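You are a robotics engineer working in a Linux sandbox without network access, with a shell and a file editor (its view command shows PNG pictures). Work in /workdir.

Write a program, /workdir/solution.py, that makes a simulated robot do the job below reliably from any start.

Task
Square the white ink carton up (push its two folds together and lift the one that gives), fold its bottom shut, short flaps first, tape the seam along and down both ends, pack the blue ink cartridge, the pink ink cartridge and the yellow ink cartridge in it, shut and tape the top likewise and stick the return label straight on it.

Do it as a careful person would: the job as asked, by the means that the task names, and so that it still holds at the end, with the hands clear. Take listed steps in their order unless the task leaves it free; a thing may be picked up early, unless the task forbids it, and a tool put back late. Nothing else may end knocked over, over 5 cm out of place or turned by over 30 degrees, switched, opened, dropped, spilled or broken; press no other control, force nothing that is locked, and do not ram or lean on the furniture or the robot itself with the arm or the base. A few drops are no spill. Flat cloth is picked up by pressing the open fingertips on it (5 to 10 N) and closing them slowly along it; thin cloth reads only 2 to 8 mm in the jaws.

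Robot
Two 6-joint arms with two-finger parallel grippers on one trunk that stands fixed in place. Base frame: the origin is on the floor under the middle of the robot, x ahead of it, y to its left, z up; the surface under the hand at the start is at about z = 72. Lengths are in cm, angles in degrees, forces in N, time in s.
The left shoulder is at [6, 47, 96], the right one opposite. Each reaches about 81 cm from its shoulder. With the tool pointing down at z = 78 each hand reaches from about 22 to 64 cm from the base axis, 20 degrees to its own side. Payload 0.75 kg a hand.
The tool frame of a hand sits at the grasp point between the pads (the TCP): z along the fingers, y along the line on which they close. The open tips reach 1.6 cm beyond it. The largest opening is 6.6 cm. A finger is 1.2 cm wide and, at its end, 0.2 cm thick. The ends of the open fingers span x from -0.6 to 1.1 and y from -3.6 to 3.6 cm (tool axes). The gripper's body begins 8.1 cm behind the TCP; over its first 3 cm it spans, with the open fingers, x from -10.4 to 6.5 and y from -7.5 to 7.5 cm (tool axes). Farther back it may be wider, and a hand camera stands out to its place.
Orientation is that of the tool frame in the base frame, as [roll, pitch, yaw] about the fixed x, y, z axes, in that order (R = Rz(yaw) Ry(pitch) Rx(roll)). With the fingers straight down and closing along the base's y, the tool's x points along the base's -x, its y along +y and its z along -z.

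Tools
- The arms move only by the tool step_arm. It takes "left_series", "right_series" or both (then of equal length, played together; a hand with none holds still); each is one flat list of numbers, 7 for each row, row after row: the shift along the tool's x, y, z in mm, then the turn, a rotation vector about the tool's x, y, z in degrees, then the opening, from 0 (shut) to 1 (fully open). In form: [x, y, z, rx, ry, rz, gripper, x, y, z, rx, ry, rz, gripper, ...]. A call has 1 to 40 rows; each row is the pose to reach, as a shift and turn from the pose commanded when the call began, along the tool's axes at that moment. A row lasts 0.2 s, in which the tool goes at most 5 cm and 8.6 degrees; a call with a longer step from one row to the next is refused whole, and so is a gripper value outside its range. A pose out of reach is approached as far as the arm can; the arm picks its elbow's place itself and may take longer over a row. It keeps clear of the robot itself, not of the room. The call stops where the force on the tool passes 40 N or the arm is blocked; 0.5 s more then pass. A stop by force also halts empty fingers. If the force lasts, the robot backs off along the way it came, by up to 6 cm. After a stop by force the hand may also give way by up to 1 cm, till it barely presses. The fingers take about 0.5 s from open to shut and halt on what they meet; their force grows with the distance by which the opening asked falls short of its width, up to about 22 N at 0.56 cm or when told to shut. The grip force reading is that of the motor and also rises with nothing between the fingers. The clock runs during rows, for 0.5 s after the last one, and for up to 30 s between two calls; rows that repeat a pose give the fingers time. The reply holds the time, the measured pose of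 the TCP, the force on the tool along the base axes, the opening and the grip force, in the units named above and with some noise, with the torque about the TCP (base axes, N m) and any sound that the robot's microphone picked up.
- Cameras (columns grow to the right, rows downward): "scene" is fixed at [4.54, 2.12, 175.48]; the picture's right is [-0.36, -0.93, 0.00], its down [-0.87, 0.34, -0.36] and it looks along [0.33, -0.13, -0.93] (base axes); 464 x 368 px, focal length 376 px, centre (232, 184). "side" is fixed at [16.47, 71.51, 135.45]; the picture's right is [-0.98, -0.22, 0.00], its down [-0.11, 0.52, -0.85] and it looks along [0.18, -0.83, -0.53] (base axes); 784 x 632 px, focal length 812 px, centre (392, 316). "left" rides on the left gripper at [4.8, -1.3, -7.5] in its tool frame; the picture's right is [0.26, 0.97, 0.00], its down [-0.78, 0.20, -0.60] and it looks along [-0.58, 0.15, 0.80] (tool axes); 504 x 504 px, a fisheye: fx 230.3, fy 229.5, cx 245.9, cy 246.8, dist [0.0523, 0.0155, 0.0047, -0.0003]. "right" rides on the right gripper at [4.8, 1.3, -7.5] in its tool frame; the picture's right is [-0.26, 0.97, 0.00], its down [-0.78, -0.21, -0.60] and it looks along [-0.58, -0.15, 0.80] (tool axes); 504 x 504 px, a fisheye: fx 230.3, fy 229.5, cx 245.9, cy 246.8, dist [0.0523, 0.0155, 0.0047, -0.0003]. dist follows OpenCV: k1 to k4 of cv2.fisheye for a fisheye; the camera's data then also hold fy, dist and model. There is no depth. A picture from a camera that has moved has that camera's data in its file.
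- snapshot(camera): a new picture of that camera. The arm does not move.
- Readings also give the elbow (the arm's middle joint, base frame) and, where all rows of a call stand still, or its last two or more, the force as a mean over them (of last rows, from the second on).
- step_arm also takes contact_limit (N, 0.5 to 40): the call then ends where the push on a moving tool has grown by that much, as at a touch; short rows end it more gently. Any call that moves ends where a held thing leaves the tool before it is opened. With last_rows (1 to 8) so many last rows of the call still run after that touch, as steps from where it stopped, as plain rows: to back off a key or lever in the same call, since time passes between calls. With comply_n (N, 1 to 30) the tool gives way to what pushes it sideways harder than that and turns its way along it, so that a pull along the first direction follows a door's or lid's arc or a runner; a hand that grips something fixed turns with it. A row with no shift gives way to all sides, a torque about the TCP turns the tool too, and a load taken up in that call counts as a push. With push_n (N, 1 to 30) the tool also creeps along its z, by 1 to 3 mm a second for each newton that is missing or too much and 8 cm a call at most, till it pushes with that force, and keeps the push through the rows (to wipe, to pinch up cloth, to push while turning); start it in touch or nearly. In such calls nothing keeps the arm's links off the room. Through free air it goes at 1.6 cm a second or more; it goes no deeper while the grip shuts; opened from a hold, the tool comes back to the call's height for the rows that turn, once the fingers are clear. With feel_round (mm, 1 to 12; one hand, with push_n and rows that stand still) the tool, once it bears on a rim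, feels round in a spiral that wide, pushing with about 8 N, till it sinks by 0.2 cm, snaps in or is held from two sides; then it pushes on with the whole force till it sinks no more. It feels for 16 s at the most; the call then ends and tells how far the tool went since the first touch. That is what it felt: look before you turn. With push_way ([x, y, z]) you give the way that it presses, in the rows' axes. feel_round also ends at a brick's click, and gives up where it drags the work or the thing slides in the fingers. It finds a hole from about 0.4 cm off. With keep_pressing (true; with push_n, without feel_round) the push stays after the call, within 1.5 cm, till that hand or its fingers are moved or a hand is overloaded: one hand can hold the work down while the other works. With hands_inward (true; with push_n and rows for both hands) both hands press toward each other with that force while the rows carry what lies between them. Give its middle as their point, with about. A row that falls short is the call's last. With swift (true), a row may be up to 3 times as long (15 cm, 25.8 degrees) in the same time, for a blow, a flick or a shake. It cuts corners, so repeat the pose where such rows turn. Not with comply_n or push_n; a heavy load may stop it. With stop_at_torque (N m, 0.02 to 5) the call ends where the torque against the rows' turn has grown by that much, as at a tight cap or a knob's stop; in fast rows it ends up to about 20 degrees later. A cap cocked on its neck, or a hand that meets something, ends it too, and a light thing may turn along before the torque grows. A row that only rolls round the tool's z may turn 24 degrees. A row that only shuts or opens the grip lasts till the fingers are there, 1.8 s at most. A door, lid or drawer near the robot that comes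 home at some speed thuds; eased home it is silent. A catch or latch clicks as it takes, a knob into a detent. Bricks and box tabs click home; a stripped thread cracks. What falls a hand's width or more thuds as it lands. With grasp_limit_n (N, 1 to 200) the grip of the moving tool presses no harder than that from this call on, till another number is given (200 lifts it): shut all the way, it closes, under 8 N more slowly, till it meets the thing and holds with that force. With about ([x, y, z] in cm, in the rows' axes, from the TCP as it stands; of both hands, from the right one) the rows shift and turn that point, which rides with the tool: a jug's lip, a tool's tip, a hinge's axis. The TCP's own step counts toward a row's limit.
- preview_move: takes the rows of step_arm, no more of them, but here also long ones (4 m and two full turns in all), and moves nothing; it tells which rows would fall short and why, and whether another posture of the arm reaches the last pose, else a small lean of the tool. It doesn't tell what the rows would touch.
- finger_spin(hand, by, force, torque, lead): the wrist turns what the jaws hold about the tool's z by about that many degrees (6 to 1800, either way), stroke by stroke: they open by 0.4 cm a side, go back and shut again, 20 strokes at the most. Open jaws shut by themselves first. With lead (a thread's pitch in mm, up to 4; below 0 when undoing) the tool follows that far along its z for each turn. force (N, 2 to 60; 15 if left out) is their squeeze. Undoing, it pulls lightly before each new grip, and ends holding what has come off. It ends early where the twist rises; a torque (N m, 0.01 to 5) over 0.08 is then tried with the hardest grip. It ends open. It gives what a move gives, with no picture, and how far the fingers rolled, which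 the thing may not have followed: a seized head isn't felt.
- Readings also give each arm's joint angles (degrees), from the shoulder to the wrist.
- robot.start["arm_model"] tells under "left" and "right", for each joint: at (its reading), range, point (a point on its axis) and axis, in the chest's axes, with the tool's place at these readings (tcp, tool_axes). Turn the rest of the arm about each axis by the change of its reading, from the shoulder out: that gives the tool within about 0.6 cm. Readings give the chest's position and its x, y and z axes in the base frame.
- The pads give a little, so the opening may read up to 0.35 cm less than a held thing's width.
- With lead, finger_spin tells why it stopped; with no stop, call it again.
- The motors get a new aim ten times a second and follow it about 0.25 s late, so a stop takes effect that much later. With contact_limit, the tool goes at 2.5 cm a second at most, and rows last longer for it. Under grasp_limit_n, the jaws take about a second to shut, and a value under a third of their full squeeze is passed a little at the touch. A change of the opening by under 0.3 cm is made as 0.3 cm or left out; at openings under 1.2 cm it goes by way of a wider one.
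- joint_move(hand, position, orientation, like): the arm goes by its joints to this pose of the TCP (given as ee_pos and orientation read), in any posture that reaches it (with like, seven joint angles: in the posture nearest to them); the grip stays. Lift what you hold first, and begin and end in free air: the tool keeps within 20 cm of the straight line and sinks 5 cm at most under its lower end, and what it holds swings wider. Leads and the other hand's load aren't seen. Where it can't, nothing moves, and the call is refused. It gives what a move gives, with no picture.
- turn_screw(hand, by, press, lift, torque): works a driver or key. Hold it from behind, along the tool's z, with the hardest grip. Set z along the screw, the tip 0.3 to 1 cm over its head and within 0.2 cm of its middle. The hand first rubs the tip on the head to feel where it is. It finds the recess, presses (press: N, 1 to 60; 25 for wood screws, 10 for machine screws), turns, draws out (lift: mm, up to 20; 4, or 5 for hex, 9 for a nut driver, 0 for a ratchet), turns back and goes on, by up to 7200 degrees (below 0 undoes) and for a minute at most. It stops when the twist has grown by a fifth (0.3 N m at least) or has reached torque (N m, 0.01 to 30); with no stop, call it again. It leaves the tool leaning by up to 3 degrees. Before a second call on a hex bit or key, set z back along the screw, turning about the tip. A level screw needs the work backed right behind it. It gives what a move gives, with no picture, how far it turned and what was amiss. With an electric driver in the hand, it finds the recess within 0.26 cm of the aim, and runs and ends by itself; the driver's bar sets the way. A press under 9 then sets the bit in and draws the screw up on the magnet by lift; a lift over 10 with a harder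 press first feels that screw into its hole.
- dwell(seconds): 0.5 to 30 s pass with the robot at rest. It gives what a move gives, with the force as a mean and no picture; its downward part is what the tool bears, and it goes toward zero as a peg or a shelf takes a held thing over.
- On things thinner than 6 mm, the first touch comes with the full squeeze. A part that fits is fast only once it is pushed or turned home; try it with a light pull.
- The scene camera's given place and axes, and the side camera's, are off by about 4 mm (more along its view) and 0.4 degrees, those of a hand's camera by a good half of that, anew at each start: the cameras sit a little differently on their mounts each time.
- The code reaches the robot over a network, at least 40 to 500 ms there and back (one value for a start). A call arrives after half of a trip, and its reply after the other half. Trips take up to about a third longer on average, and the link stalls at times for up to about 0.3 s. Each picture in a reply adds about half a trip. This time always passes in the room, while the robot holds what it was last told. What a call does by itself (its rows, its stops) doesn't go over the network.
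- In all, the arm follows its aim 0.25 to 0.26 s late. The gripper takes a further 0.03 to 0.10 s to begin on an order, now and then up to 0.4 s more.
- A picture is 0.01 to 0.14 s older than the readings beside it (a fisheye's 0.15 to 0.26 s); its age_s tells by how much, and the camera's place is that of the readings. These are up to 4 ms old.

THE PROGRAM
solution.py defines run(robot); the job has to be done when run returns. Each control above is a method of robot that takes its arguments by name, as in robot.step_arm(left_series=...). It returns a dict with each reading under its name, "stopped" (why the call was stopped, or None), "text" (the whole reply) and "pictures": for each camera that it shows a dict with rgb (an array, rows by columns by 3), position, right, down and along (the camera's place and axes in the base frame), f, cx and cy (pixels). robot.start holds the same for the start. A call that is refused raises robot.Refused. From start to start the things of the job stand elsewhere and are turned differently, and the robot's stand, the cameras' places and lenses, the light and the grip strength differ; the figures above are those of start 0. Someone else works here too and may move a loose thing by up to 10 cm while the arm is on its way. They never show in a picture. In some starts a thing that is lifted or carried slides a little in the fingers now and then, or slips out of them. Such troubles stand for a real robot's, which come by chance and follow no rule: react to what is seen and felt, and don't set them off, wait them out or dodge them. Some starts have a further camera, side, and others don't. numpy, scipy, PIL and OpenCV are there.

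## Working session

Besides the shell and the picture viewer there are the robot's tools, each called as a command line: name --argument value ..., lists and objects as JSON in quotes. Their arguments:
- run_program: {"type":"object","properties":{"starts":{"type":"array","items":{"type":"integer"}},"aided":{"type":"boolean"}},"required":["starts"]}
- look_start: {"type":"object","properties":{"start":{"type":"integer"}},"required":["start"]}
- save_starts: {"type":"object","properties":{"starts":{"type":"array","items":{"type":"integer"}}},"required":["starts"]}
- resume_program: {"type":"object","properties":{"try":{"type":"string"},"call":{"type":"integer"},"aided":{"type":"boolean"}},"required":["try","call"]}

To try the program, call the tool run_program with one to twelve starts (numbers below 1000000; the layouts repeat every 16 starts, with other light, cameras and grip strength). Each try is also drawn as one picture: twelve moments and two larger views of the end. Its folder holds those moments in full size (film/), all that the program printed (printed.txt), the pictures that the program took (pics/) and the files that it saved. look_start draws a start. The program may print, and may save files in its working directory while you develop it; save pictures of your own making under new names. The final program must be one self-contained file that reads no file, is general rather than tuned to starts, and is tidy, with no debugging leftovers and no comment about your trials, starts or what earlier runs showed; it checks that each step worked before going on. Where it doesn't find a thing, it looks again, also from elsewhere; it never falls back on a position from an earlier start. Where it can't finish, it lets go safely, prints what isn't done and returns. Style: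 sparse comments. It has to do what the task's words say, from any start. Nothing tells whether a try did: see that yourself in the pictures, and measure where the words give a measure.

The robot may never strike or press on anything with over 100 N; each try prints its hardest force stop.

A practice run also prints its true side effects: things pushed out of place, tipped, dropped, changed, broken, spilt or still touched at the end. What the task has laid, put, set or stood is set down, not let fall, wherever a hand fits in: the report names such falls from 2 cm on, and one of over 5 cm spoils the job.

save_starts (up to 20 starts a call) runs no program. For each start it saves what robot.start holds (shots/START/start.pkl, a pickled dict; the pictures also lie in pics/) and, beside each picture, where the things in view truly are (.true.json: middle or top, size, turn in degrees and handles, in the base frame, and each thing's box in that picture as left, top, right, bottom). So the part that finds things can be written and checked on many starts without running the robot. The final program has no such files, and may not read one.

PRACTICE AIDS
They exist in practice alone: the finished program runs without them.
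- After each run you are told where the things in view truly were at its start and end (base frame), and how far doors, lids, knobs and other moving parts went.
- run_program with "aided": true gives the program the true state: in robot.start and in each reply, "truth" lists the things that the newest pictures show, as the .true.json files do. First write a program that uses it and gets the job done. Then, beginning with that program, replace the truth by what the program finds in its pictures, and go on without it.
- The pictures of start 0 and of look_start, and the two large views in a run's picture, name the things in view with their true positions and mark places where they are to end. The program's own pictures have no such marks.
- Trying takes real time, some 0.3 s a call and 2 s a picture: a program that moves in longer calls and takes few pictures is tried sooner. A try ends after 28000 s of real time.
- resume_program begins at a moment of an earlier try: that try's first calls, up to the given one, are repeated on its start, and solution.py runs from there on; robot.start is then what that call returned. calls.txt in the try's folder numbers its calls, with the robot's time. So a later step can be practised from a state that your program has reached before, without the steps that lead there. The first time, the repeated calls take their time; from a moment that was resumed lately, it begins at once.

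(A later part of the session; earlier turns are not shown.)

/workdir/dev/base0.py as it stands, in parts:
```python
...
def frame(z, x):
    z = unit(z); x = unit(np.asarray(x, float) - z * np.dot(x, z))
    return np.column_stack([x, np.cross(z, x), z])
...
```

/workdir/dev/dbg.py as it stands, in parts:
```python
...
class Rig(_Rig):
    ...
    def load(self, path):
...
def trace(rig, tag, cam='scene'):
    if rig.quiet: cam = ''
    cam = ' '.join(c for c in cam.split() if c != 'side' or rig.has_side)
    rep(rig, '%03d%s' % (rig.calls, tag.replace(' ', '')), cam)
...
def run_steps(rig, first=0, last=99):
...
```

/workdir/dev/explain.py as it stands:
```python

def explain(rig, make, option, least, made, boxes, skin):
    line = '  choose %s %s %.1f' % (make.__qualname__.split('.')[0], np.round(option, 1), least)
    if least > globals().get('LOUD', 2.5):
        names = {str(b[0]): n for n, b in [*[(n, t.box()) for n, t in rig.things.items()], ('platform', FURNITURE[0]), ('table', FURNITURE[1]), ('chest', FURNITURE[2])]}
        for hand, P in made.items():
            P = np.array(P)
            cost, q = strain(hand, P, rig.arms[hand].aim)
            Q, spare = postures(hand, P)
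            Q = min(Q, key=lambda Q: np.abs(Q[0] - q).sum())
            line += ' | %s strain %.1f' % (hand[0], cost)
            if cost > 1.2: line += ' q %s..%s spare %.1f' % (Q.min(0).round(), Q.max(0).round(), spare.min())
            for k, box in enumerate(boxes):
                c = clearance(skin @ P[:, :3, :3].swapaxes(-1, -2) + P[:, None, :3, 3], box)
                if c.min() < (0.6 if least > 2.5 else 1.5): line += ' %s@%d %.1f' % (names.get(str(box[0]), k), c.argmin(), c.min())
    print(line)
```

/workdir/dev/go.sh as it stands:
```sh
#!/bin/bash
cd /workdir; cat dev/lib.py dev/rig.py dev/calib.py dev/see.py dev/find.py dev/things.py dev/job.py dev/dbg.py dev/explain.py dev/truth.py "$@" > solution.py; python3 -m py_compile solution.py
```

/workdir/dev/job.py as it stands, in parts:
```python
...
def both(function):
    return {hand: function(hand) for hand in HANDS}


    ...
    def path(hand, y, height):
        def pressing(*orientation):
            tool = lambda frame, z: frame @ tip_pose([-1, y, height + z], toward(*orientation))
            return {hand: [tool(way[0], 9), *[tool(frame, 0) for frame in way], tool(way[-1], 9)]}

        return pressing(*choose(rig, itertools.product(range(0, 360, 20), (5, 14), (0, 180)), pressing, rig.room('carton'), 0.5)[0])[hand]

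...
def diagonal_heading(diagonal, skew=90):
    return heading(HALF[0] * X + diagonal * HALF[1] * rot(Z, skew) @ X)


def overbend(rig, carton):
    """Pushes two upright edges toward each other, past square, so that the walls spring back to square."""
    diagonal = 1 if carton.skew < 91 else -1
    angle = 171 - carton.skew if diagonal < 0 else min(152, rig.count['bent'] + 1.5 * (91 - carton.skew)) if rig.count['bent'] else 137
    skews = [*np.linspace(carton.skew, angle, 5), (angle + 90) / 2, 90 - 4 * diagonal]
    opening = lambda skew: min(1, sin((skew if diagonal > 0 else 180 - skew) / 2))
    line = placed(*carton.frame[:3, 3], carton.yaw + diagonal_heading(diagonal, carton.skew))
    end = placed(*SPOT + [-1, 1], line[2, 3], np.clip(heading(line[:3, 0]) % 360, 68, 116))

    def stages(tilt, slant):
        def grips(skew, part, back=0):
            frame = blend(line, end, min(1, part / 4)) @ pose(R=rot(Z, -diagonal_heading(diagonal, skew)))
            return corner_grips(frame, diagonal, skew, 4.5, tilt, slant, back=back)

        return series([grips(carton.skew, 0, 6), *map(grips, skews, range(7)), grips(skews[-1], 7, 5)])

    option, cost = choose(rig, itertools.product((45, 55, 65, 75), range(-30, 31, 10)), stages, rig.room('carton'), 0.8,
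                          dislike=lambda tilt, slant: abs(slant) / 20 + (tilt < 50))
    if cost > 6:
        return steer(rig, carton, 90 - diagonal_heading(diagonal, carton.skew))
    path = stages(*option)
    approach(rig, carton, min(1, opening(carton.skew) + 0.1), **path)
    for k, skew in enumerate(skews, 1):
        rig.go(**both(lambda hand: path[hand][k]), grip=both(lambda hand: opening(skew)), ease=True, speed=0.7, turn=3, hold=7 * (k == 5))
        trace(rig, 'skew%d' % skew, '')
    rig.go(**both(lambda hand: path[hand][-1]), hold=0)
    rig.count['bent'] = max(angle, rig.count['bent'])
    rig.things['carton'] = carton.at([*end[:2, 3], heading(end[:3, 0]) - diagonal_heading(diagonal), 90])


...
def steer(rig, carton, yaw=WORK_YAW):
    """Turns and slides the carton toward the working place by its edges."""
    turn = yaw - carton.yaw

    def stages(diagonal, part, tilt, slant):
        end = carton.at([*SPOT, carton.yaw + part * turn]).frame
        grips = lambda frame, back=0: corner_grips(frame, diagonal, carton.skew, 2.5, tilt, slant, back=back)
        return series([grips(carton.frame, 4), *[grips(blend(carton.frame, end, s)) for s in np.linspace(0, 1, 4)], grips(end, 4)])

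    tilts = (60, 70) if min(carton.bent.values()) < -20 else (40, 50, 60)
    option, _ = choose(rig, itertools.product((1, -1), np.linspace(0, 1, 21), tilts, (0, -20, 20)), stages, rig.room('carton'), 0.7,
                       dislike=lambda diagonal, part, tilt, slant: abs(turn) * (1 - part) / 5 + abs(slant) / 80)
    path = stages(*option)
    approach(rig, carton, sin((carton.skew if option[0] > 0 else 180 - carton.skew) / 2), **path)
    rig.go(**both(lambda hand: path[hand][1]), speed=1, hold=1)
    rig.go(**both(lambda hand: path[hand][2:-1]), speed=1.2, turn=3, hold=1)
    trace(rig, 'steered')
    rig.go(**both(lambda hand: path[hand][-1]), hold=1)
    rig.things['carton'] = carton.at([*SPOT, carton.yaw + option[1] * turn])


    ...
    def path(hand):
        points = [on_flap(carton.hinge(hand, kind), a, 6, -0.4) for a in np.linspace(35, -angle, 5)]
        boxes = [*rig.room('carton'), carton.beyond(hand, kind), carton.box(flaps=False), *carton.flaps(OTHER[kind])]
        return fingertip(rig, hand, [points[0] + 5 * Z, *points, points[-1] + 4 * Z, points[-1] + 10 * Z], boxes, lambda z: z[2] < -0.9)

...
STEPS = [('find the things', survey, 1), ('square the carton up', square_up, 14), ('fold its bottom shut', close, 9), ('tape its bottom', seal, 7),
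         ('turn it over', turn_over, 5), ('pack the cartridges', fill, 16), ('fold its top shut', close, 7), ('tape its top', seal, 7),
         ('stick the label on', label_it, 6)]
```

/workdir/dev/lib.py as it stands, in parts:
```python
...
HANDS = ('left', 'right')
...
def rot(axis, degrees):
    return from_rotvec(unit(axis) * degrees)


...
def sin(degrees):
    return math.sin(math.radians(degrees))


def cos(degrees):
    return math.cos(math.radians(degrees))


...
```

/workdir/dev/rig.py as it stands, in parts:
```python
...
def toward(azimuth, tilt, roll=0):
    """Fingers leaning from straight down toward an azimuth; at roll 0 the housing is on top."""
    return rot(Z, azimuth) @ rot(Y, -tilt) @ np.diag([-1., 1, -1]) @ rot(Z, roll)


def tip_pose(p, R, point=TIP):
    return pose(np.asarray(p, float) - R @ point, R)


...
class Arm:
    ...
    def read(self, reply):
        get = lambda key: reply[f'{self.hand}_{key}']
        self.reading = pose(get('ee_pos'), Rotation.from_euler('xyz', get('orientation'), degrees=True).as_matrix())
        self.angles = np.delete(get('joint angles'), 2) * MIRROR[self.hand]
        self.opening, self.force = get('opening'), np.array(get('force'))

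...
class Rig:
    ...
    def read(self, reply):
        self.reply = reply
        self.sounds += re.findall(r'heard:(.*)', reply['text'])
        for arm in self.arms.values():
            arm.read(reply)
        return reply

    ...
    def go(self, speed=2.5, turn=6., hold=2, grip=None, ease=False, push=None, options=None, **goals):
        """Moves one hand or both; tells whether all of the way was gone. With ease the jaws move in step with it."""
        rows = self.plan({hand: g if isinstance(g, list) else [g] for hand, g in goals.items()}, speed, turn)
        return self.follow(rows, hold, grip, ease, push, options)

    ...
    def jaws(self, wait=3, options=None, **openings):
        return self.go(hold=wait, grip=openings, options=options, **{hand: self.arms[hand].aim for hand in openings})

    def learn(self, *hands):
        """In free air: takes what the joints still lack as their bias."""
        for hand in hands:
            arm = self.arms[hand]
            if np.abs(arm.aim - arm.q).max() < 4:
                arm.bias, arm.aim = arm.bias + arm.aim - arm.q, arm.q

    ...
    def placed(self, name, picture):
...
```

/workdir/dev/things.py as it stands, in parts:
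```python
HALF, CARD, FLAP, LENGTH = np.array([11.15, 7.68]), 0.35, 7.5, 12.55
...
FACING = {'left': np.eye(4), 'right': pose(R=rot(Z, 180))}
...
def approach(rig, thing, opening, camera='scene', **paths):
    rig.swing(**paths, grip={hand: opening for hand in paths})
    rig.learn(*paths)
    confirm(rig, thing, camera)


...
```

```bash
cd /workdir; for s in 0 9 4; do echo "=== $s"; grep -vE "^survey|^ \[|^\{|pinned|touch|a24|a95" runs/074_start$s/out.txt | cut -c1-190; done
```

```text
=== 0
#### 0 find the things
ck after 0 28 t 56 real 82
#### 1 square the carton up
find q0.95 carton 37.9,-0.1,0.2,1.6 | off 0.0,0.0,0.0 
  choose squeeze [ 0 90] 5.0 | r strain 0.2 yellow cartridge@2 -0.5
  choose squeeze [ 0 46 90] 36.2 | l strain 0.7 platform@1 -2.3 chest@2 -6.3
  choose draw [280   5 180] 0.7
  choose draw [80 14  0] 0.4
confirm q0.94 carton 37.9,-0.1,0.2,1.5 err 0.1,-0.1,0.2,-0.5 | off -0.0,0.0,0.0 scene
035drawn l 48.1,13.6,72.9 lag 0.4,0.4,-0.1 F -5,0,8 | r 48.5,-16.6,73.3 lag -0.0,0.1,-0.2 F -9,-7,9 |  C=[48.8, 5.9, 72.2]/-89/0 LW=2
ck round 38 t 89 real 123
find q0.95 carton 49.1,5.9,0.7,1.4 | off -0.4,-0.1,0.7 
  choose squeeze [ 0 90] 0.3
  choose squeeze [ 0 47 90] 0.7
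confirm q0.92 carton 49.2,5.9,0.5,0.4 err 0.1,-0.1,-0.0,-1.6 | off 0.1,-0.1,-0.2 scene
ck round 59 t 139 real 193
find q0.91 carton 49.7,6.1,0.5,44.3 | off 0.6,0.2,-0.2 
  choose stand [ 25  30 -90   0] 1.5
confirm q0.87 carton 49.7,6.1,0.2,44.2 err 0.1,-0.1,0.2,0.5 | off -0.0,-0.0,-0.3 scene
064astride l 30.0,52.2,107.7 lag -0.2,-0.1,0.4 F 0,-0,0 | r 40.4,0.5,82.6 lag -0.2,0.2,0.1 F 1,0,-0 |  LW=44
068pinched l 30.0,52.2,107.7 lag -0.2,-0.1,0.4 F 0,-0,0 | r 49.2,0.8,92.8 lag -0.0,-0.0,-0.0 F -2,-2,-1 |  C=[52.0, 5.8, 78.1]/-89/29 bb=-1 ft=1 LW=47
071hang l 30.0,52.2,107.7 lag -0.2,-0.1,0.4 F 0,-0,-1 | r 47.5,-6.1,98.3 lag 0.0,-0.0,0.0 F 6,5,3 |  C=[35.6, -2.0, 88.2]/-91/88 bb=-2 LW=52
074down l 30.0,52.2,107.7 lag -0.2,-0.1,0.4 F -0,0,0 | r 47.0,-5.9,94.5 lag 0.3,-0.1,-0.1 F -3,-2,-4 |  C=[35.1, -1.9, 84.6]/-90/89 bb=-1 LW=51
ck round 77 t 182 real 247
find q0.90 carton 41.5,-6.7,90.6,51.3,4,-3,1,-0 err 0.2,-0.1,0.6,0.0,nan,nan,1,nan | off -0.5,-0.7,0.6 
  choose overbend [65  0] 1.2
confirm q0.89 carton 41.5,-6.8,90.4,51.2,1,-3,-0,-1 err 0.2,-0.2,0.4,-0.1,1,-2,-0,-1 | off 0.0,-0.0,-0.2 scene
084skew51 l 36.5,7.3,85.1 lag -0.2,-0.2,-0.2 F -1,2,-0 | r 46.7,-20.8,84.8 lag -0.1,0.3,0.1 F 6,-0,-2 |  C=[35.8, -1.7, 84.6]/-87/90 bb=-1 LW=46
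085skew72 l 36.8,5.7,85.0 lag 0.0,-0.4,-0.1 F -3,6,-0 | r 46.2,-19.9,85.0 lag -0.3,0.4,-0.1 F -2,-3,0 |  C=[35.5, -2.2, 84.7]/-88/90 bb=-1 ft=1 LW=48
086skew94 l 37.7,4.0,85.0 lag -0.2,-0.7,-0.1 F -7,15,3 | r 46.4,-19.7,85.0 lag -1.4,1.6,-0.1 F 8,-12,1 |  C=[35.4, -3.7, 84.6]/-92/90 bb=-1 ft=1 LW=60
087skew115 l 38.2,1.9,84.9 lag -0.0,-0.9,0.0 F -12,22,4 | r 46.6,-19.6,85.0 lag -2.5,3.3,-0.1 F 8,-21,0 |  C=[35.5, -5.9, 84.7]/-95/90 bb=-1 ft=-1 LW=70
  !! 88 ['stopped in row 5 (right hand): the arm was blocked; the commanded pose is now the measured one']
088skew137 l 38.9,-0.4,84.8 lag 0.0,-0.0,0.0 F -2,3,4 | r 48.5,-21.9,85.0 lag -0.0,-0.0,-0.0 F 12,-6,4 |  C=[36.9, -7.8, 84.6]/-90/90 bb=-1 ft=-2 LW=65
  !! 89 ['stopped in row 4 (right hand): the held thing left the tool; the commanded pose is now the measured one']
  !! 90 ['stopped in row 9 (left hand): the held thing left the tool; the commanded pose is now the measured one']
091skew113 l 38.3,0.9,86.2 lag -0.3,0.0,-1.3 F -2,4,-1 | r 45.3,-18.2,85.4 lag -1.2,1.3,-0.5 F 10,-7,-0 |  C=[36.5, -2.8, 84.7]/-82/90 LW=33
  !! 92 ['stopped in row 5 (left hand): the held thing left the tool; the commanded pose is now the measured one']
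093skew86 l 37.1,3.1,86.0 lag -0.2,0.3,-1.1 F -0,-2,-3 | r 45.2,-19.4,85.1 lag -0.1,0.0,-0.2 F -2,-1,-1 |  C=[35.9, -1.0, 84.7]/-79/90 LW=27
ck round 94 t 227 real 306
  !! 97 ['heard: thud']
find q0.68 carton 60.5,-0.0,84.8,99.9,-4,-3,1,-1 err 13.4,-45.7,65.8,81.4,nan,nan,nan,nan | off 19.5,8.0,8.1 
  choose overbend [45 30] 40.3 | l strain 36.7 q [-37.  32.  11. -59.  44.  81.]..[-13.  75.  94. -44.  94. 102.] spare -8.1 | r strain 0.3
  choose steer [  1.   1.  40. -20.] 45.9 | l strain 0.6 | r strain 41.7 q [  17.   72.   11.   35.   98. -118.]..[ 24.  73.  11.  40. 120. -89.] spare -9.6 leaflet@0 -0.1
  !! limits right [-12.   -30.    11.23   0.    85.   -91.7 ] [ 17.23  72.52 112.    40.27  99.6    0.  ]
  !! confirm carton not seen -0.00
Again: the carton has moved.
  !! limits right [ 17.14  71.35  12.15  39.95  99.52 -91.65] [ 17.14  71.35  12.15  39.95  99.52 -91.65]
  !! limits right [ 17.14  66.25  11.23  39.95  99.52 -91.65] [ 17.14  71.35  12.15  40.76 104.1  -87.67]
ck round 102 t 252 real 340
  !! 103 ['right hand out of reach, approached as far as the arm can: row 2 (row 2: the arm is stretched; short by 1.1 cm and 2.0 degrees)']
Again: an arm did not get where it should.
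ck round 105 t 257 real 344
  !! not found carton scene False -0.0036490252
find q0.85 carton 44.5,46.2,32.5,50.5 err 10.6,8.6,103.3,32.0 | off -15.9,46.2,-52.2 True
  choose stand [35 18 90  0] 59.2 | r strain 58.2 q [34. 30. 11. -6.  9. 88.]..[ 70.  84.  71.  33.  69. 119.] spare -13.6
  !! limits right [-12.   -30.    11.23  -3.45  16.56   0.  ] [ 69.9   76.9  112.     0.    85.   104.12]
Again: an arm did not get where it should.
  !! limits right [ 69.9   76.9   11.23  -3.45  16.56 104.12] [ 69.9   76.9   11.23  -3.45  16.56 104.12]
  !! limits right [ 69.9   71.27  11.23  -3.45  16.56 103.22] [ 69.9   76.9   11.23  -2.6   22.19 104.12]
ck round 110 t 283 real 374
  !! limits right [-12.   -30.    11.23  -2.6   22.19   0.  ] [ 69.9   71.27 112.     0.    85.   103.22]
find q0.94 carton 44.8,45.9,27.6,59.2 err 10.9,8.4,98.4,40.7 | off 0.3,-0.2,-4.9 
  choose stand [35 18 90  0] 60.6 | r strain 59.6 q [ 34.  30.  11. -39.  12. 112.]..[ 73.  83.  71.  33.  69. 141.] spare -14.2
  !! limits right [-12.   -30.    11.23 -25.93  19.62   0.  ] [ 72.68  75.82 112.     0.    85.   127.39]
Again: an arm did not get where it should.
  !! limits right [ 72.68  75.82  11.23 -25.93  19.62 127.39] [ 72.68  75.82  11.23 -25.93  19.62 127.39]
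  !! limits right [ 72.68  70.2   11.23 -25.93  19.62 121.53] [ 72.68  75.82  11.23 -20.5   24.79 127.39]
ck round 115 t 307 real 397
FAILED it does not work out
=== 9
#### 0 find the things
ck after 0 28 t 54 real 81
#### 1 square the carton up
find q0.96 carton 45.4,0.7,-19.8,5.8 | off -0.0,0.1,0.2 
  choose squeeze [ 20 -90] 2.4
  choose squeeze [-10  47 -90] 1.2
  choose draw [340  14   0] 0.5
  choose draw [20 14  0] 0.3
confirm q0.94 carton 45.4,0.7,-19.9,6.1 err -0.6,0.2,-0.0,4.1 | off -0.0,-0.0,-0.1 scene
035drawn l 49.4,13.7,73.3 lag -0.1,0.4,-0.5 F -3,3,7 | r 46.4,-16.4,73.5 lag -0.2,0.2,-0.4 F -4,-4,12 |  C=[50.1, 5.5, 72.3]/-96/1 LW=2
ck round 38 t 86 real 121
find q0.95 carton 49.5,5.7,-6.2,5.7 | off 0.0,-0.3,-0.2 
  choose squeeze [ 0 90] 0.3
  choose squeeze [ 0 47 90] 0.6
confirm q0.95 carton 49.6,5.7,-6.4,5.0 err -0.6,0.2,-0.0,3.0 | off 0.1,0.0,-0.1 scene
ck round 59 t 135 real 190
find q0.96 carton 50.0,6.1,-5.0,41.8 | off 0.5,0.4,1.3 
  choose stand [ 30  30 -90   0] 1.9
confirm q0.96 carton 50.1,6.1,-5.1,41.7 err -0.4,0.1,0.6,-0.7 | off 0.1,0.0,-0.1 scene
064astride l 29.9,52.2,107.5 lag -0.0,-0.1,0.5 F 1,-0,0 | r 40.2,1.2,82.2 lag -0.2,0.2,0.0 F -1,-2,1 |  C=[50.5, 5.9, 72.2]/-96/0 LW=42
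068pinched l 29.9,52.2,107.5 lag -0.0,-0.1,0.5 F 1,-1,0 | r 48.8,0.7,92.3 lag -0.0,-0.1,0.1 F 1,3,-1 |  C=[52.8, 5.5, 77.9]/-95/28 bb=-2 LW=45
071hang l 29.9,52.2,107.5 lag -0.0,-0.1,0.5 F 0,-0,0 | r 47.5,-6.1,98.4 lag 0.0,0.0,0.0 F -4,-4,-4 |  C=[36.1, -2.3, 88.2]/-90/88 bb=-2 LW=51
074down l 29.9,52.2,107.5 lag -0.0,-0.1,0.5 F 0,0,0 | r 47.4,-6.0,94.4 lag -0.1,0.0,0.0 F 1,1,-1 |  C=[35.8, -2.0, 84.6]/-90/90 LW=50
ck round 77 t 178 real 243
find q0.92 carton 41.3,-6.6,90.0,50.7,4,-3,-3,3 err -0.4,0.3,-0.0,0.4,nan,nan,-3,nan | off -0.7,-0.6,-0.0 
  choose overbend [65  0] 1.2
confirm q0.92 carton 41.3,-6.6,90.0,50.5,4,-3,-4,3 err -0.4,0.3,-0.0,0.2,4,-3,-4,3 | off 0.0,0.0,0.0 scene
084skew50 l 36.3,7.6,84.7 lag 0.1,-0.3,0.2 F -3,3,-2 | r 46.2,-20.6,84.5 lag 0.1,0.1,0.4 F 5,0,0 |  C=[35.7, -1.8, 84.6]/-90/90 LW=50
085skew72 l 36.8,5.9,84.9 lag 0.1,-0.3,0.0 F -3,4,0 | r 45.7,-19.8,84.8 lag -0.2,0.4,0.1 F -3,-2,0 |  C=[36.8, -1.9, 84.6]/-84/90 LW=34
086skew93 l 37.5,3.8,84.8 lag 0.0,-0.4,0.1 F -2,2,-1 | r 44.7,-18.3,84.9 lag 0.0,0.2,0.0 F -1,0,0 |  C=[36.6, -0.9, 84.6]/-84/90 LW=31
087skew115 l 38.2,1.8,84.6 lag -0.0,-0.7,0.3 F -6,12,1 | r 44.7,-17.5,84.9 lag -0.8,1.1,0.0 F 2,-9,-0 |  C=[36.9, -2.2, 84.6]/-84/90 LW=33
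088skew137 l 38.9,-0.8,84.5 lag -0.0,-0.6,0.4 F -11,18,4 | r 46.5,-19.1,84.8 lag -3.4,4.5,0.1 F 16,-22,0 |  C=[37.6, -4.6, 84.7]/-82/90 bb=1 ft=-1 LW=37
  !! 89 ['stopped in row 4 (right hand): the held thing left the tool; the commanded pose is now the measured one']
  !! 90 ['stopped in row 3 (left hand): the held thing left the tool; the commanded pose is now the measured one']
091skew113 l 38.7,1.5,84.7 lag -0.7,-0.5,0.2 F 1,4,-6 | r 44.4,-17.9,84.8 lag -0.5,0.9,0.1 F -1,-8,2 |  C=[37.3, -2.2, 84.7]/-86/90 bb=1 LW=32
092skew86 l 37.3,3.2,85.5 lag -0.2,0.2,-0.6 F 1,-3,-4 | r 44.6,-19.2,84.5 lag 0.3,-0.2,0.4 F 4,1,-2 |  C=[36.5, -0.7, 84.8]/-83/89 bb=1 ft=-1 LW=26
ck round 93 t 221 real 301
  !! not found carton scene False 0.0
find q0.90 carton 41.8,29.5,140.9,66.1,11,13,-13,-9 err -4.7,-8.4,20.9,28.9,nan,nan,nan,nan | off 0.8,37.5,65.1 True
  choose overbend [ 45 -30] 117.5 | l strain 5.3 q [ -49.  -40.  102.   31.  -31. -121.]..[-11.  28. 178. 127.  -8. -21.] spare 17.9 chest@0 -1.3 | r strain 102.0 q [  10.   27.   11.   45. 
  choose steer [ -1.    0.1  60.  -20. ] 17.6 | l strain 1.0 | r strain 2.5 q [  24.   10.   45.    9.    6. -157.]..[ 61.  60. 143. 148.  38. -10.] spare 2.6
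Again: an arm did not get where it should.
ck round 101 t 252 real 342
find q0.90 carton 41.8,29.5,141.0,65.7,11,12,-15,-9 err -4.7,-8.5,21.0,28.5,nan,nan,nan,nan | off 0.0,-0.0,0.2 
  choose overbend [ 45 -30] 117.7 | l strain 5.3 q [ -49.  -40.  102.   30.  -31. -121.]..[-11.  28. 178. 127.  -8. -21.] spare 17.9 chest@0 -1.3 | r strain 102.1 q [  10.   27.   11.   45. 
  choose steer [ -1.    0.1  60.  -20. ] 17.7 | l strain 1.0 | r strain 2.5 q [  24.   10.   45.    9.    6. -157.]..[ 61.  60. 143. 148.  38. -10.] spare 2.6
Again: an arm did not get where it should.
ck round 107 t 275 real 366
find q0.90 carton 41.8,29.5,141.1,65.5,11,12,-16,-9 err -4.7,-8.5,21.1,28.3,nan,nan,nan,nan | off 0.0,-0.0,0.0 
  choose overbend [ 45 -30] 117.7 | l strain 5.3 q [ -49.  -40.  102.   30.  -31. -121.]..[-11.  28. 178. 127.  -8. -21.] spare 17.9 chest@0 -1.3 | r strain 102.1 q [  10.   27.   11.   45. 
  choose steer [ -1.    0.1  60.  -20. ] 17.7 | l strain 1.0 | r strain 2.5 q [  24.   10.   45.    9.    6. -157.]..[ 61.  60. 143. 148.  38. -10.] spare 2.6
Again: an arm did not get where it should.
ck round 113 t 299 real 391
find q0.90 carton 41.8,29.5,141.1,65.5,11,12,-16,-9 err -4.7,-8.5,21.1,28.3,nan,nan,nan,nan | off 0.0,0.0,0.0 
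  choose overbend [ 45 -30] 117.7 | l strain 5.3 q [ -49.  -40.  102.   30.  -31. -121.]..[-11.  28. 178. 127.  -8. -21.] spare 17.9 chest@0 -1.3 | r strain 102.1 q [  10.   27.   11.   45. 
  choose steer [ -1.    0.1  60.  -20. ] 17.7 | l strain 1.0 | r strain 2.5 q [  24.   10.   45.    9.    6. -157.]..[ 61.  60. 143. 148.  38. -10.] spare 2.6
Again: an arm did not get where it should.
ck round 119 t 322 real 416
FAILED it does not work out
=== 4
#### 0 find the things
  !! not found blue cartridge scene False 0.0
  !! not found blue cartridge scene True 0.25528127
  !! not found blue cartridge left False 0.0
  !! not found blue cartridge left True 0.0
  !! not found blue cartridge right False 0.0
find q0.93 blue c 25.2,-32.5,10.4 err 0.9,1.5,7.4 | off -19.8,-7.5,10.4 True
ck after 0 33 t 66 real 92
#### 1 square the carton up
find q0.96 carton 37.7,0.1,0.5,9.0 | off -0.0,-0.0,0.0 
  choose squeeze [ 0 90] 3.6 | r strain 0.2 pink cartridge@3 -0.2
  choose squeeze [ 0 45 90] 36.7 | l strain 0.7 platform@1 -2.5 chest@1 -6.3 9@4 0.6
  choose draw [ 0 14  0] 0.5
  choose draw [80 14  0] 0.4
confirm q0.94 carton 37.7,0.1,0.4,9.4 err -0.1,0.1,0.4,7.4 | off -0.0,-0.0,-0.1 scene
040drawn l 47.5,13.6,73.1 lag 0.5,0.4,-0.3 F -7,3,12 | r 48.3,-16.9,73.4 lag -0.3,0.4,-0.3 F -5,-6,8 |  C=[48.8, 5.2, 72.2]/-91/0 LW=2
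ck round 43 t 100 real 132
find q0.96 carton 48.8,5.5,-0.1,5.4 | off -0.2,-0.5,-0.1 
  choose squeeze [ 0 90] 0.3
  choose squeeze [ 0 47 90] 0.7
confirm q0.95 carton 48.8,5.5,-0.2,5.5 err -0.0,0.2,0.3,3.5 | off 0.0,0.0,-0.1 scene
ck round 64 t 151 real 204
find q0.95 carton 49.4,6.0,-0.7,41.8 | off 0.6,0.4,-0.5 
  choose stand [ 30  30 -90   0] 1.8
confirm q0.92 carton 49.4,6.0,-0.7,41.8 err 0.0,0.4,1.1,-1.4 | off 0.0,0.0,0.0 scene
069astride l 29.9,52.3,107.5 lag -0.0,-0.3,0.6 F 1,1,0 | r 39.8,0.7,82.1 lag 0.1,-0.2,0.1 F 0,1,-0 |  C=[49.4, 5.4, 72.2]/-92/0 LW=43
073pinched l 29.9,52.3,107.5 lag -0.0,-0.3,0.6 F 1,0,0 | r 48.5,0.6,92.0 lag 0.1,-0.2,0.4 F 1,2,-1 |  C=[51.8, 5.2, 77.8]/-92/27 bb=-3 LW=45
076hang l 29.9,52.3,107.5 lag -0.0,-0.3,0.6 F -0,-0,0 | r 47.3,-6.0,98.0 lag 0.0,-0.0,-0.0 F -0,-1,-2 |  C=[35.3, -2.4, 88.1]/-91/88 bb=-2 LW=51
079down l 29.9,52.3,107.5 lag -0.0,-0.3,0.6 F 0,0,0 | r 47.4,-6.0,94.6 lag -0.1,0.0,-0.2 F 1,1,-1 |  C=[35.4, -2.3, 84.7]/-91/88 bb=-2 LW=51
ck round 82 t 196 real 259
find q0.92 carton 41.6,-6.7,89.1,50.7,4,-1,-4,-2 err 0.2,0.6,0.1,-0.2,nan,nan,-4,nan | off -0.4,-0.7,-0.9 
  choose overbend [65  0] 1.1
confirm q0.93 carton 41.6,-6.8,89.5,50.2,3,-2,-4,-1 err 0.2,0.5,0.5,-0.7,3,-2,-4,0 | off 0.0,-0.1,0.4 scene
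089skew50 l 37.1,7.5,84.9 lag -0.2,-0.3,-0.0 F -2,4,-0 | r 46.4,-21.1,84.6 lag -0.1,0.4,0.3 F -3,-1,0 |  C=[36.2, -1.8, 84.7]/-89/90 bb=-1 LW=44
090skew72 l 37.6,6.0,84.8 lag -0.3,-0.5,0.1 F -3,7,1 | r 46.0,-20.3,84.8 lag -0.4,0.7,0.1 F -1,-5,-2 |  C=[36.1, -2.1, 84.7]/-90/90 bb=-1 ft=1 LW=46
091skew93 l 38.4,4.3,84.8 lag -0.6,-0.8,0.1 F -9,21,8 | r 46.1,-20.1,84.8 lag -1.3,1.9,0.1 F 9,-15,1 |  C=[36.1, -3.4, 84.6]/-94/90 bb=-1 LW=55
092skew115 l 39.0,1.8,84.7 lag -0.5,-0.7,0.2 F -8,17,1 | r 45.0,-17.9,84.9 lag -1.2,1.4,0.0 F 2,-14,0 |  C=[37.0, -2.4, 84.7]/-86/90 LW=34
093skew137 l 39.5,-0.6,84.6 lag -0.5,-0.8,0.3 F -9,20,6 | r 46.8,-19.6,84.9 lag -3.8,4.9,-0.0 F 14,-23,3 |  C=[37.6, -4.8, 84.6]/-83/90 bb=1 ft=-1 LW=36
094skew113 l 39.3,1.7,84.6 lag -1.1,-0.7,0.3 F 2,5,0 | r 44.6,-18.2,84.8 lag -0.8,1.2,0.1 F 6,-10,3 |  C=[37.5, -2.3, 84.7]/-88/91 bb=1 ft=-1 LW=31
095skew86 l 37.5,3.3,84.8 lag -0.2,0.2,0.1 F 3,-3,-2 | r 44.5,-19.3,84.5 lag 0.2,-0.1,0.4 F 2,1,-1 |  C=[37.0, -3.0, 84.6]/-84/90 bb=1 bt=-1 LW=27
ck round 96 t 237 real 315
find q0.90 carton 43.3,-16.8,82.6,41.5,2,-0,0,1 err 0.2,0.2,-0.4,1.0,nan,nan,0,0 | off 2.3,-8.8,7.7 
  choose overbend [65  0] 1.0
confirm q0.92 carton 43.4,-16.7,82.9,41.2,2,-1,-1,2 err 0.3,0.3,-0.1,0.7,2,-1,-1,1 | off 0.1,0.1,0.4 scene
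  !! 105 ['stopped in row 10 (left hand): the held thing left the tool; the commanded pose is now the measured one']
106skew41 l 41.2,-1.5,85.1 lag -0.2,-0.2,-0.2 F -1,4,-3 | r 45.6,-32.2,84.6 lag 0.0,0.3,0.3 F 5,-3,0 |  C=[39.4, -10.7, 84.7]/-96/90 bb=1 LW=34
107skew69 l 41.4,-1.3,86.1 lag -0.6,0.0,-1.2 F -2,7,-1 | r 44.9,-28.8,84.6 lag -0.3,0.8,0.3 F -0,-6,-2 |  C=[38.7, -8.9, 84.6]/-99/90 bb=1 LW=42
108skew96 l 41.0,-1.5,86.2 lag -0.3,0.1,-1.3 F -1,1,-1 | r 43.8,-23.7,85.0 lag -0.1,0.3,-0.1 F -0,-2,0 |  C=[38.8, -6.2, 84.7]/-96/90 bb=1 LW=31
109skew124 l 41.7,-1.3,86.3 lag -1.0,-0.7,-1.4 F -6,19,3 | r 44.7,-21.6,84.9 lag -2.1,3.2,0.0 F 3,-23,2 |  C=[39.1, -5.0, 84.7]/-95/90 bb=2 fb=1 LW=35
  !! 110 ['stopped in row 6 (right hand): the arm was blocked; the commanded pose is now the measured one']
110skew152 l 41.4,-1.7,86.1 lag 0.0,0.0,0.0 F -3,8,4 | r 46.4,-21.6,84.4 lag -0.0,-0.0,0.0 F 8,-6,-1 |  C=[39.3, -5.4, 84.6]/-89/90 bb=2 fb=1 LW=33
111skew121 l 41.2,1.4,86.2 lag -1.3,-0.8,-1.3 F -1,16,2 | r 43.6,-18.9,84.9 lag -1.6,2.4,0.0 F 8,-21,-2 |  C=[38.7, -2.2, 84.9]/-97/91 bb=1 fb=1 LW=34
112skew86 l 39.5,3.5,86.2 lag -0.1,0.5,-1.3 F 1,-1,-1 | r 42.5,-19.9,85.1 lag 0.1,-0.1,-0.2 F 3,-0,-2 |  C=[37.4, -0.6, 84.7]/-94/90 bb=1 fb=1 ft=1 LW=27
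ck round 113 t 286 real 383
find q0.95 carton 51.5,12.0,-1.4,-1.3 | off 10.5,20.0,-66.1 
  choose squeeze [10 90] 1.1
  choose squeeze [ 0 47 90] 0.5
confirm q0.84 carton 51.0,11.9,0.2,-0.0 err -0.2,-6.7,-179.3,-32.7 | off -0.5,-0.0,1.6 scene
ck round 136 t 342 real 467
find q0.86 carton 51.8,8.6,-4.4,30.0 | off 0.3,-3.3,-3.0 
  choose stand [ 30  22 -90   0] 1.5
confirm q0.78 carton 51.8,9.0,-4.1,27.8 err 0.2,-9.5,-182.9,-4.6 | off 0.0,0.4,0.3 scene
141astride l 29.7,52.0,108.1 lag 0.2,0.0,-0.1 F 1,-1,-1 | r 41.8,2.6,79.7 lag -0.0,0.2,-0.0 F 2,3,-1 |  C=[51.4, 9.2, 80.6]/-91/180 bb=1 bt=1 fb=1 ft=1 lt=1 LW=32
145pinched l 29.7,52.0,108.1 lag 0.2,0.0,-0.1 F 0,1,-0 | r 46.6,2.4,87.9 lag 0.2,0.1,0.1 F -0,1,-2 |  C=[55.4, 9.0, 84.6]/-91/160 bb=1 bt=1 fb=1 ft=-2 lt=1 LW=34
148hang l 29.7,52.0,108.1 lag 0.2,0.0,-0.1 F 0,-1,-0 | r 47.2,-6.0,98.9 lag 0.0,-0.0,0.0 F 2,1,-0 |  C=[47.4, 1.4, 90.0]/-92/92 bb=1 bt=1 fb=1 ft=-1 lt=1 LW=45
151down l 29.7,52.0,108.1 lag 0.2,0.0,-0.1 F 1,-0,0 | r 47.4,-5.9,94.5 lag -0.1,-0.1,-0.1 F -4,-3,-2 |  C=[47.1, 1.5, 85.7]/-91/88 bb=1 bt=1 fb=1 ft=2 lt=1 LW=43
ck round 154 t 386 real 525
find q0.84 carton 44.0,-3.3,49.5,44.2,0,-8,0,-1 err -10.6,-5.5,-40.5,-45.8,nan,nan,nan,nan | off 2.0,2.7,-40.5 
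  choose overbend [55  0] 1.0
confirm q0.70 carton 42.0,-2.9,59.2,35.4,9,-17,5,-9 err -10.0,0.6,-30.8,-6.5,nan,nan,nan,nan | off -2.0,0.4,9.8 scene
Again: the carton has moved.
ck round 162 t 411 real 552
FAILED it does not work out
```

```bash
cd /workdir; grep -n "def corner_grips" -A42 dev/job_mid.py | head -70; for r in runs/03[89]* runs/04[0-3]*; do echo $r; grep -E "^(t[0-9]+|skew|b[0-9]+|[0-9]+skew|s[0-9]+) " $r/out.txt | head -9 | cut -c1-170; done; cat dev/e2[0-3].py | grep -n -i "opening\|grip=" | head -20
```

```text
124:def corner_grips(frame, diagonal, skew, depth, tilt, slant=0, roll=0, back=0.):
125-    """Both hands with their open jaws astride opposite upright edges, so far below the frame."""
126-    half = (skew if diagonal > 0 else 180 - skew) / 2
127-    edge = placed(*HALF[0] * X + diagonal * HALF[1] * rot(Z, skew) @ X - depth * Z, diagonal * half)
128-    point = [CARD / 2 / sin(half) - 3.3 * cos(half) * cos(slant), 3.3 * sin(half)**2 / cos(half) * sin(slant), 0]
129-    grip = edge @ tip_pose(point + (back + 0.55 * cos(tilt)) * rot(Z, slant) @ X, toward(180 + slant, tilt, roll))
130-    return both(lambda hand: frame @ FACING[hand] @ grip)
131-
132-
133-def diagonal_heading(diagonal, skew=90):
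134-    return heading(HALF[0] * X + diagonal * HALF[1] * rot(Z, skew) @ X)
135-
136-
137-def overbend(rig, carton, angle):
138-    """Pushes two upright edges toward each other till the walls stand at an angle, and lets them spring back."""
139-    diagonal = 1 if angle > carton.skew else -1
140-    skews = [*np.linspace(carton.skew, angle, 5), (angle + 90) / 2, 90 - 4 * diagonal]
141-    opening = lambda skew: min(1, sin((skew if diagonal > 0 else 180 - skew) / 2))
142-    line = carton.yaw + diagonal_heading(diagonal, carton.skew)
143-
144-    def stages(tilt, slant):
145-        grips = lambda skew, back=0: corner_grips(placed(*carton.frame[:3, 3], line - diagonal_heading(diagonal, skew)),
146-                                                  diagonal, skew, 4.5, tilt, slant, back=back)
147-        return series([grips(carton.skew, 6), *map(grips, skews), grips(skews[-1], 5)])
148-
149-    option, _ = choose(rig, itertools.product((55, 65, 75), (0, -10, 10, -20, 20)), stages, rig.room('carton'), 0.8,
150-                       dislike=lambda tilt, slant: abs(slant) / 20)
151-    path = stages(*option)
152-    rig.swing(**path, grip=both(lambda hand: opening(carton.skew) + 0.1))
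153-    rig.learn(*HANDS)
154-    for k, skew in enumerate(skews, 1):
155-        rig.go(**both(lambda hand: path[hand][k]), grip=both(lambda hand: opening(skew)), ease=True, speed=0.7, turn=3, hold=7 * (k == 5))
156-        trace(rig, 'skew%d' % skew)
157-    rig.go(**both(lambda hand: path[hand][-1]), hold=0)
158-    return Carton(*carton.middle, line - diagonal_heading(diagonal), carton.way)
159-
160-
161-def square_up(rig):
162-    flat = see_flat(rig, draw_clear(rig, see_flat(rig, None)))
163-    for force in (26, 31, 36):
164-        if flat.skew < 18:
165-            flat = see_flat(rig, squeeze(rig, flat, force))
166-    rig.save('opened')
runs/038_start11
runs/039_start11
runs/040_start11
runs/041_start11
runs/042_start11
runs/043_start11
15:    rig.swing(**{h: [P(-45, 7)[h], P(0)[h], P(132)[h]] for h in HANDS}, grip={'left': 0, 'right': 0})
41:    rig.swing(**{h: [P(-45, 7)[h], P(0)[h], P(90)[h]] for h in HANDS}, grip={'left': 0, 'right': 0})
63:    rig.swing(**{h: [P(90, up=9)[h], P(115)[h]] for h in HANDS}, grip={'left': 0, 'right': 0})
87:    rig.swing(**{h: [P(90, up=9)[h], P(115)[h]] for h in HANDS}, grip={'left': 0, 'right': 0})
```

View /workdir/runs/074_start9/film.png

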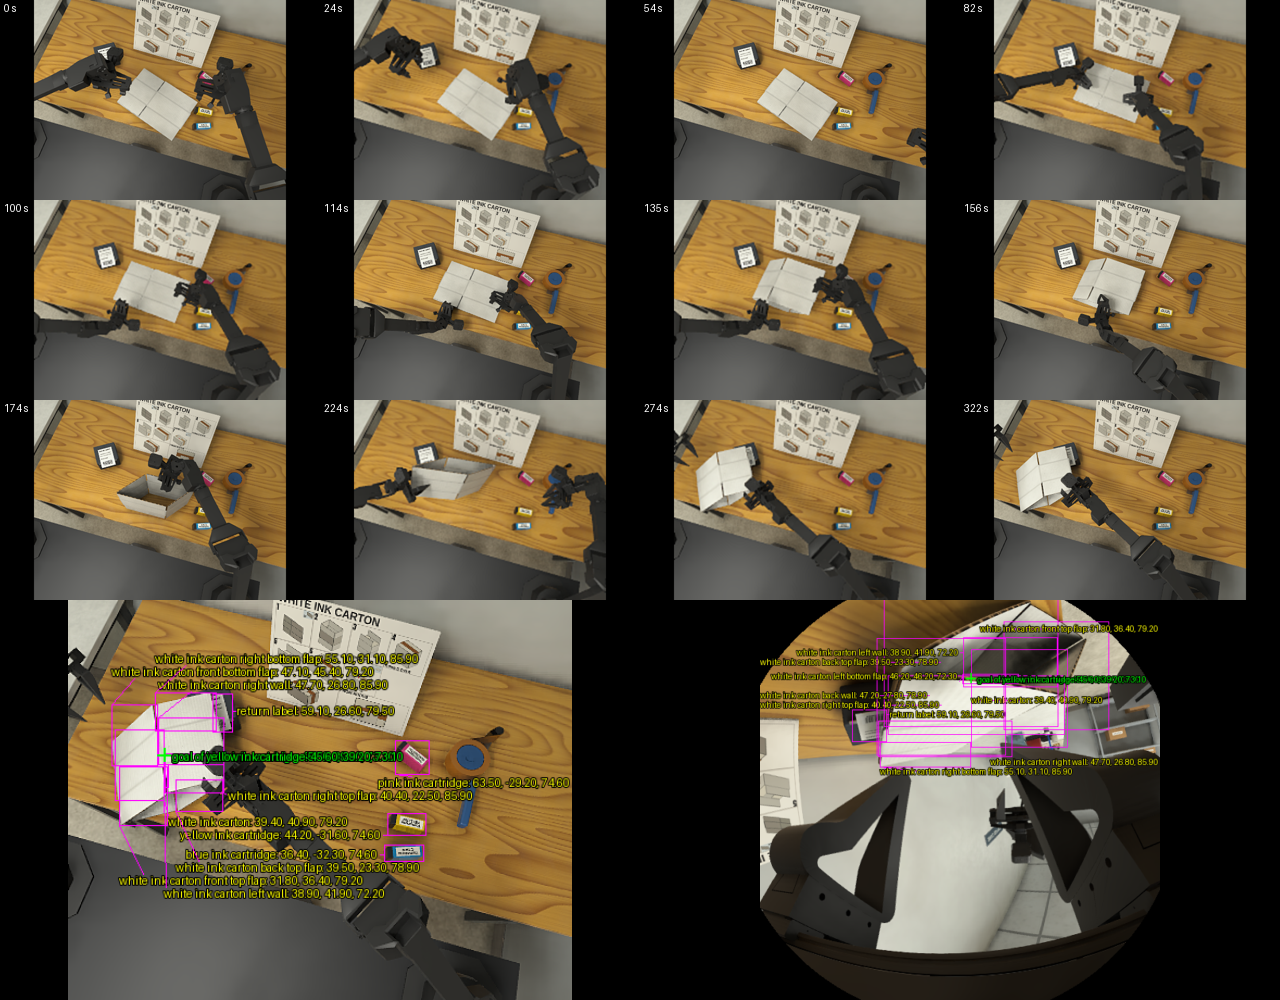

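```bash
cd /workdir; python3 - <<'EOF'
p='dev/job.py'; s=open(p).read()
a=s.index("def corner_grips("); b=s.index("def diagonal_heading(")
s=s[:a]+'''def bite(diagonal, skew):
    """Half a corner's angle, and how far from it the fingertips bear: a sharp one would jam if taken deep."""
    half = (skew if diagonal > 0 else 180 - skew) / 2
    return half, np.interp(half, [27, 45], [1.4, 3.3])


def corner_opening(diagonal, skew):
    half, reach = bite(diagonal, skew)
    return reach * sin(half) / 3.3


def corner_grips(frame, diagonal, skew, depth, tilt, slant=0, roll=0, back=0.):
    """Both hands with their open jaws astride opposite upright edges, so far below the frame."""
    half, reach = bite(diagonal, skew)
    edge = placed(*HALF[0] * X + diagonal * HALF[1] * rot(Z, skew) @ X - depth * Z, diagonal * half)
    point = [CARD / 2 / sin(half) - reach * cos(half) * cos(slant), reach * sin(half)**2 / cos(half) * sin(slant), 0]
    grip = edge @ tip_pose(point + (back + 0.55 * cos(tilt)) * rot(Z, slant) @ X, toward(180 + slant, tilt, roll))
    return both(lambda hand: frame @ FACING[hand] @ grip)


'''+s[b:]
s=s.replace("    opening = lambda skew: min(1, sin((skew if diagonal > 0 else 180 - skew) / 2))\n","")
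a=s.index("    approach(rig, carton, min(1, opening(carton.skew) + 0.1), **path)"); b=s.index("    rig.count['bent'] = max(")
s=s[:a]+'''    opening = lambda skew, more=0.: both(lambda hand: min(1, corner_opening(diagonal, skew) + more))
    approach(rig, carton, opening(carton.skew, 0.4)['left'], **path)
    rig.go(**both(lambda hand: path[hand][1]), speed=1, hold=1)
    rig.learn(*HANDS)
    rig.jaws(**opening(carton.skew, 0.03), wait=1)
    trace(rig, 'astride')
    for k, skew in enumerate(skews[1:], 2):
        went = rig.go(**both(lambda hand: path[hand][k]), grip=opening(skew), ease=True, speed=0.6, turn=3, hold=7 * (k == 5))
        trace(rig, 'skew%d' % skew, '')
        if not went:
            break
    rig.jaws(left=1, right=1, wait=1)
    rig.go(**both(lambda hand: path[hand][-1]), hold=0)
'''+s[b:]
s=s.replace("approach(rig, carton, sin((carton.skew if option[0] > 0 else 180 - carton.skew) / 2), **path)","approach(rig, carton, corner_opening(option[0], carton.skew), **path)")
open(p,'w').write(s)
EOF
cat > dev/e49.py <<'EOF'
def run(robot):
    import glob
    t = robot.start['time_s']
    cks = {182: '074_start0/ck_77.pkl', 178: '074_start9/ck_77.pkl', 196: '074_start4/ck_82.pkl'}
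    rig = Rig(robot).load(cks[min(cks, key=lambda k: abs(k - t))])
    STEPS[1] = (*STEPS[1][:2], 3)
    STEPS[2] = (*STEPS[2][:2], 5)
    run_steps(rig, 1, 2)
EOF
bash dev/go.sh dev/e49.py; sed -n 75,80p runs/074_start0/calls.txt
```

```text
75 178.5 s snapshot
76 181.0 s step_arm
77 182.5 s step_arm
78 187.7 s step_arm
79 188.0 s snapshot
80 197.2 s step_arm
```

resume_program --try "074_start9" --call 77 --aided true

```text
start 9: the program ran to its end; ended at 441 s after 99 calls; force stops 0; side effects: none; picture: runs/075_start9/film.png
truly, at the start (base frame, cm): white ink carton middle [46.0, 0.5, 72.2], turned -110.0 degrees; blue ink cartridge middle [36.4, -32.3, 74.6], turned 18.0 degrees; white ink carton inside top [41.8, 2.0, 79.8], turned -110.0 degrees; pink ink cartridge middle [63.5, -29.2, 74.6], turned -27.0 degrees; yellow ink cartridge middle [44.2, -31.6, 74.6], turned 2.0 degrees; return label middle [59.1, 26.6, 79.5], turned -58.0 degrees; white ink carton left bottom flap middle [39.2, 6.7, 72.8], turned to 0.0 degrees (shut 90.0, open 0.0); white ink carton front bottom flap middle [37.7, 3.5, 72.2], turned to 0.0 degrees (shut 90.0, open 0.0); white ink carton left wall middle [47.2, 3.8, 72.8], turned to 2.0 degrees (shut 90.0, open 0.0); white ink carton back wall middle [41.0, -13.6, 73.1], turned to 178.0 degrees (shut 90.0, open 0.0); white ink carton back top flap middle [49.3, -16.6, 73.1], turned to 0.0 degrees (shut 90.0, open 0.0); white ink carton back bottom flap middle [32.6, -10.6, 73.1], turned to 0.0 degrees (shut 90.0, open 0.0); white ink carton left top flap middle [55.2, 1.0, 72.8], turned to 0.0 degrees (shut 90.0, open 0.0); white ink carton front top flap middle [54.4, -2.5, 72.2], turned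 to 0.0 degrees (shut 90.0, open 0.0); blue tape gun middle [62.7, -45.0, 74.9], turned -3.0 degrees; label feeder middle [61.3, 28.0, 75.7], turned -58.0 degrees
truly, at the end (base frame, cm): white ink carton middle [37.2, -16.0, 84.6], turned 5.0 degrees; blue ink cartridge middle [36.4, -32.3, 74.6], turned 18.0 degrees; white ink carton inside top [36.6, -8.4, 89.1], turned 5.0 degrees; pink ink cartridge middle [63.5, -29.2, 74.6], turned -27.0 degrees; yellow ink cartridge middle [44.2, -31.6, 74.6], turned 2.0 degrees; return label middle [59.1, 26.6, 79.5], turned -58.0 degrees; white ink carton back wall middle [45.6, -3.2, 84.6], turned to 128.9 degrees (shut 90.0, open 0.0); white ink carton back bottom flap middle [45.6, -3.2, 93.5], turned to -1.1 degrees (shut 90.0, open 0.0); white ink carton front bottom flap middle [37.2, -16.0, 93.5], turned to 0.2 degrees (shut 90.0, open 0.0); white ink carton back top flap middle [45.6, -3.3, 75.8], turned to 1.1 degrees (shut 90.0, open 0.0); white ink carton front top flap middle [37.2, -16.0, 75.8], turned to -0.5 degrees (shut 90.0, open 0.0); white ink carton right wall middle [52.6, -8.8, 84.6], turned to 51.1 degrees (shut 90.0, open 0.0); white ink carton right bottom flap middle [52.4, -8.7, 93.1], turned to 2.8 degrees (shut 90.0, open 0.0); white ink carton left wall middle [30.3, -10.4, 84.6], turned to 51.1 degrees (shut 90.0, open 0.0); white ink carton left bottom flap middle [30.5, -10.5, 93.1], turned to 3.0 degrees (shut 90.0, open 0.0); white ink carton right top flap middle [52.6, -8.9, 76.2], turned to -1.2 degrees (shut 90.0, open 0.0)
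truly, parts that move: white ink carton left bottom flap turns from 90 (shut) to 0 (open) degrees: 0 at the start, 0 to 10.7 on the way, 3 at the end; white ink carton front bottom flap turns from 90 (shut) to 0 (open) degrees: 0 at the start, -5.2 to 0.5 on the way, 0.2 at the end; white ink carton left wall turns from 90 (shut) to 0 (open) degrees: 2 at the start, 2 to 131.3 on the way, 51.1 at the end; white ink carton back wall turns from 90 (shut) to 0 (open) degrees: 178 at the start, 48.7 to 178 on the way, 128.9 at the end; white ink carton back top flap turns from 90 (shut) to 0 (open) degrees: 0 at the start, -0.4 to 5.9 on the way, 1.1 at the end; white ink carton back bottom flap turns from 90 (shut) to 0 (open) degrees: 0 at the start, -3.9 to 0 on the way, -1.1 at the end; white ink carton left top flap turns from 90 (shut) to 0 (open) degrees: 0 at the start, 0 to 0 on the way, 0 at the end; white ink carton front top flap turns from 90 (shut) to 0 (open) degrees: 0 at the start, -4.9 to 1.7 on the way, -0.5 at the end
```

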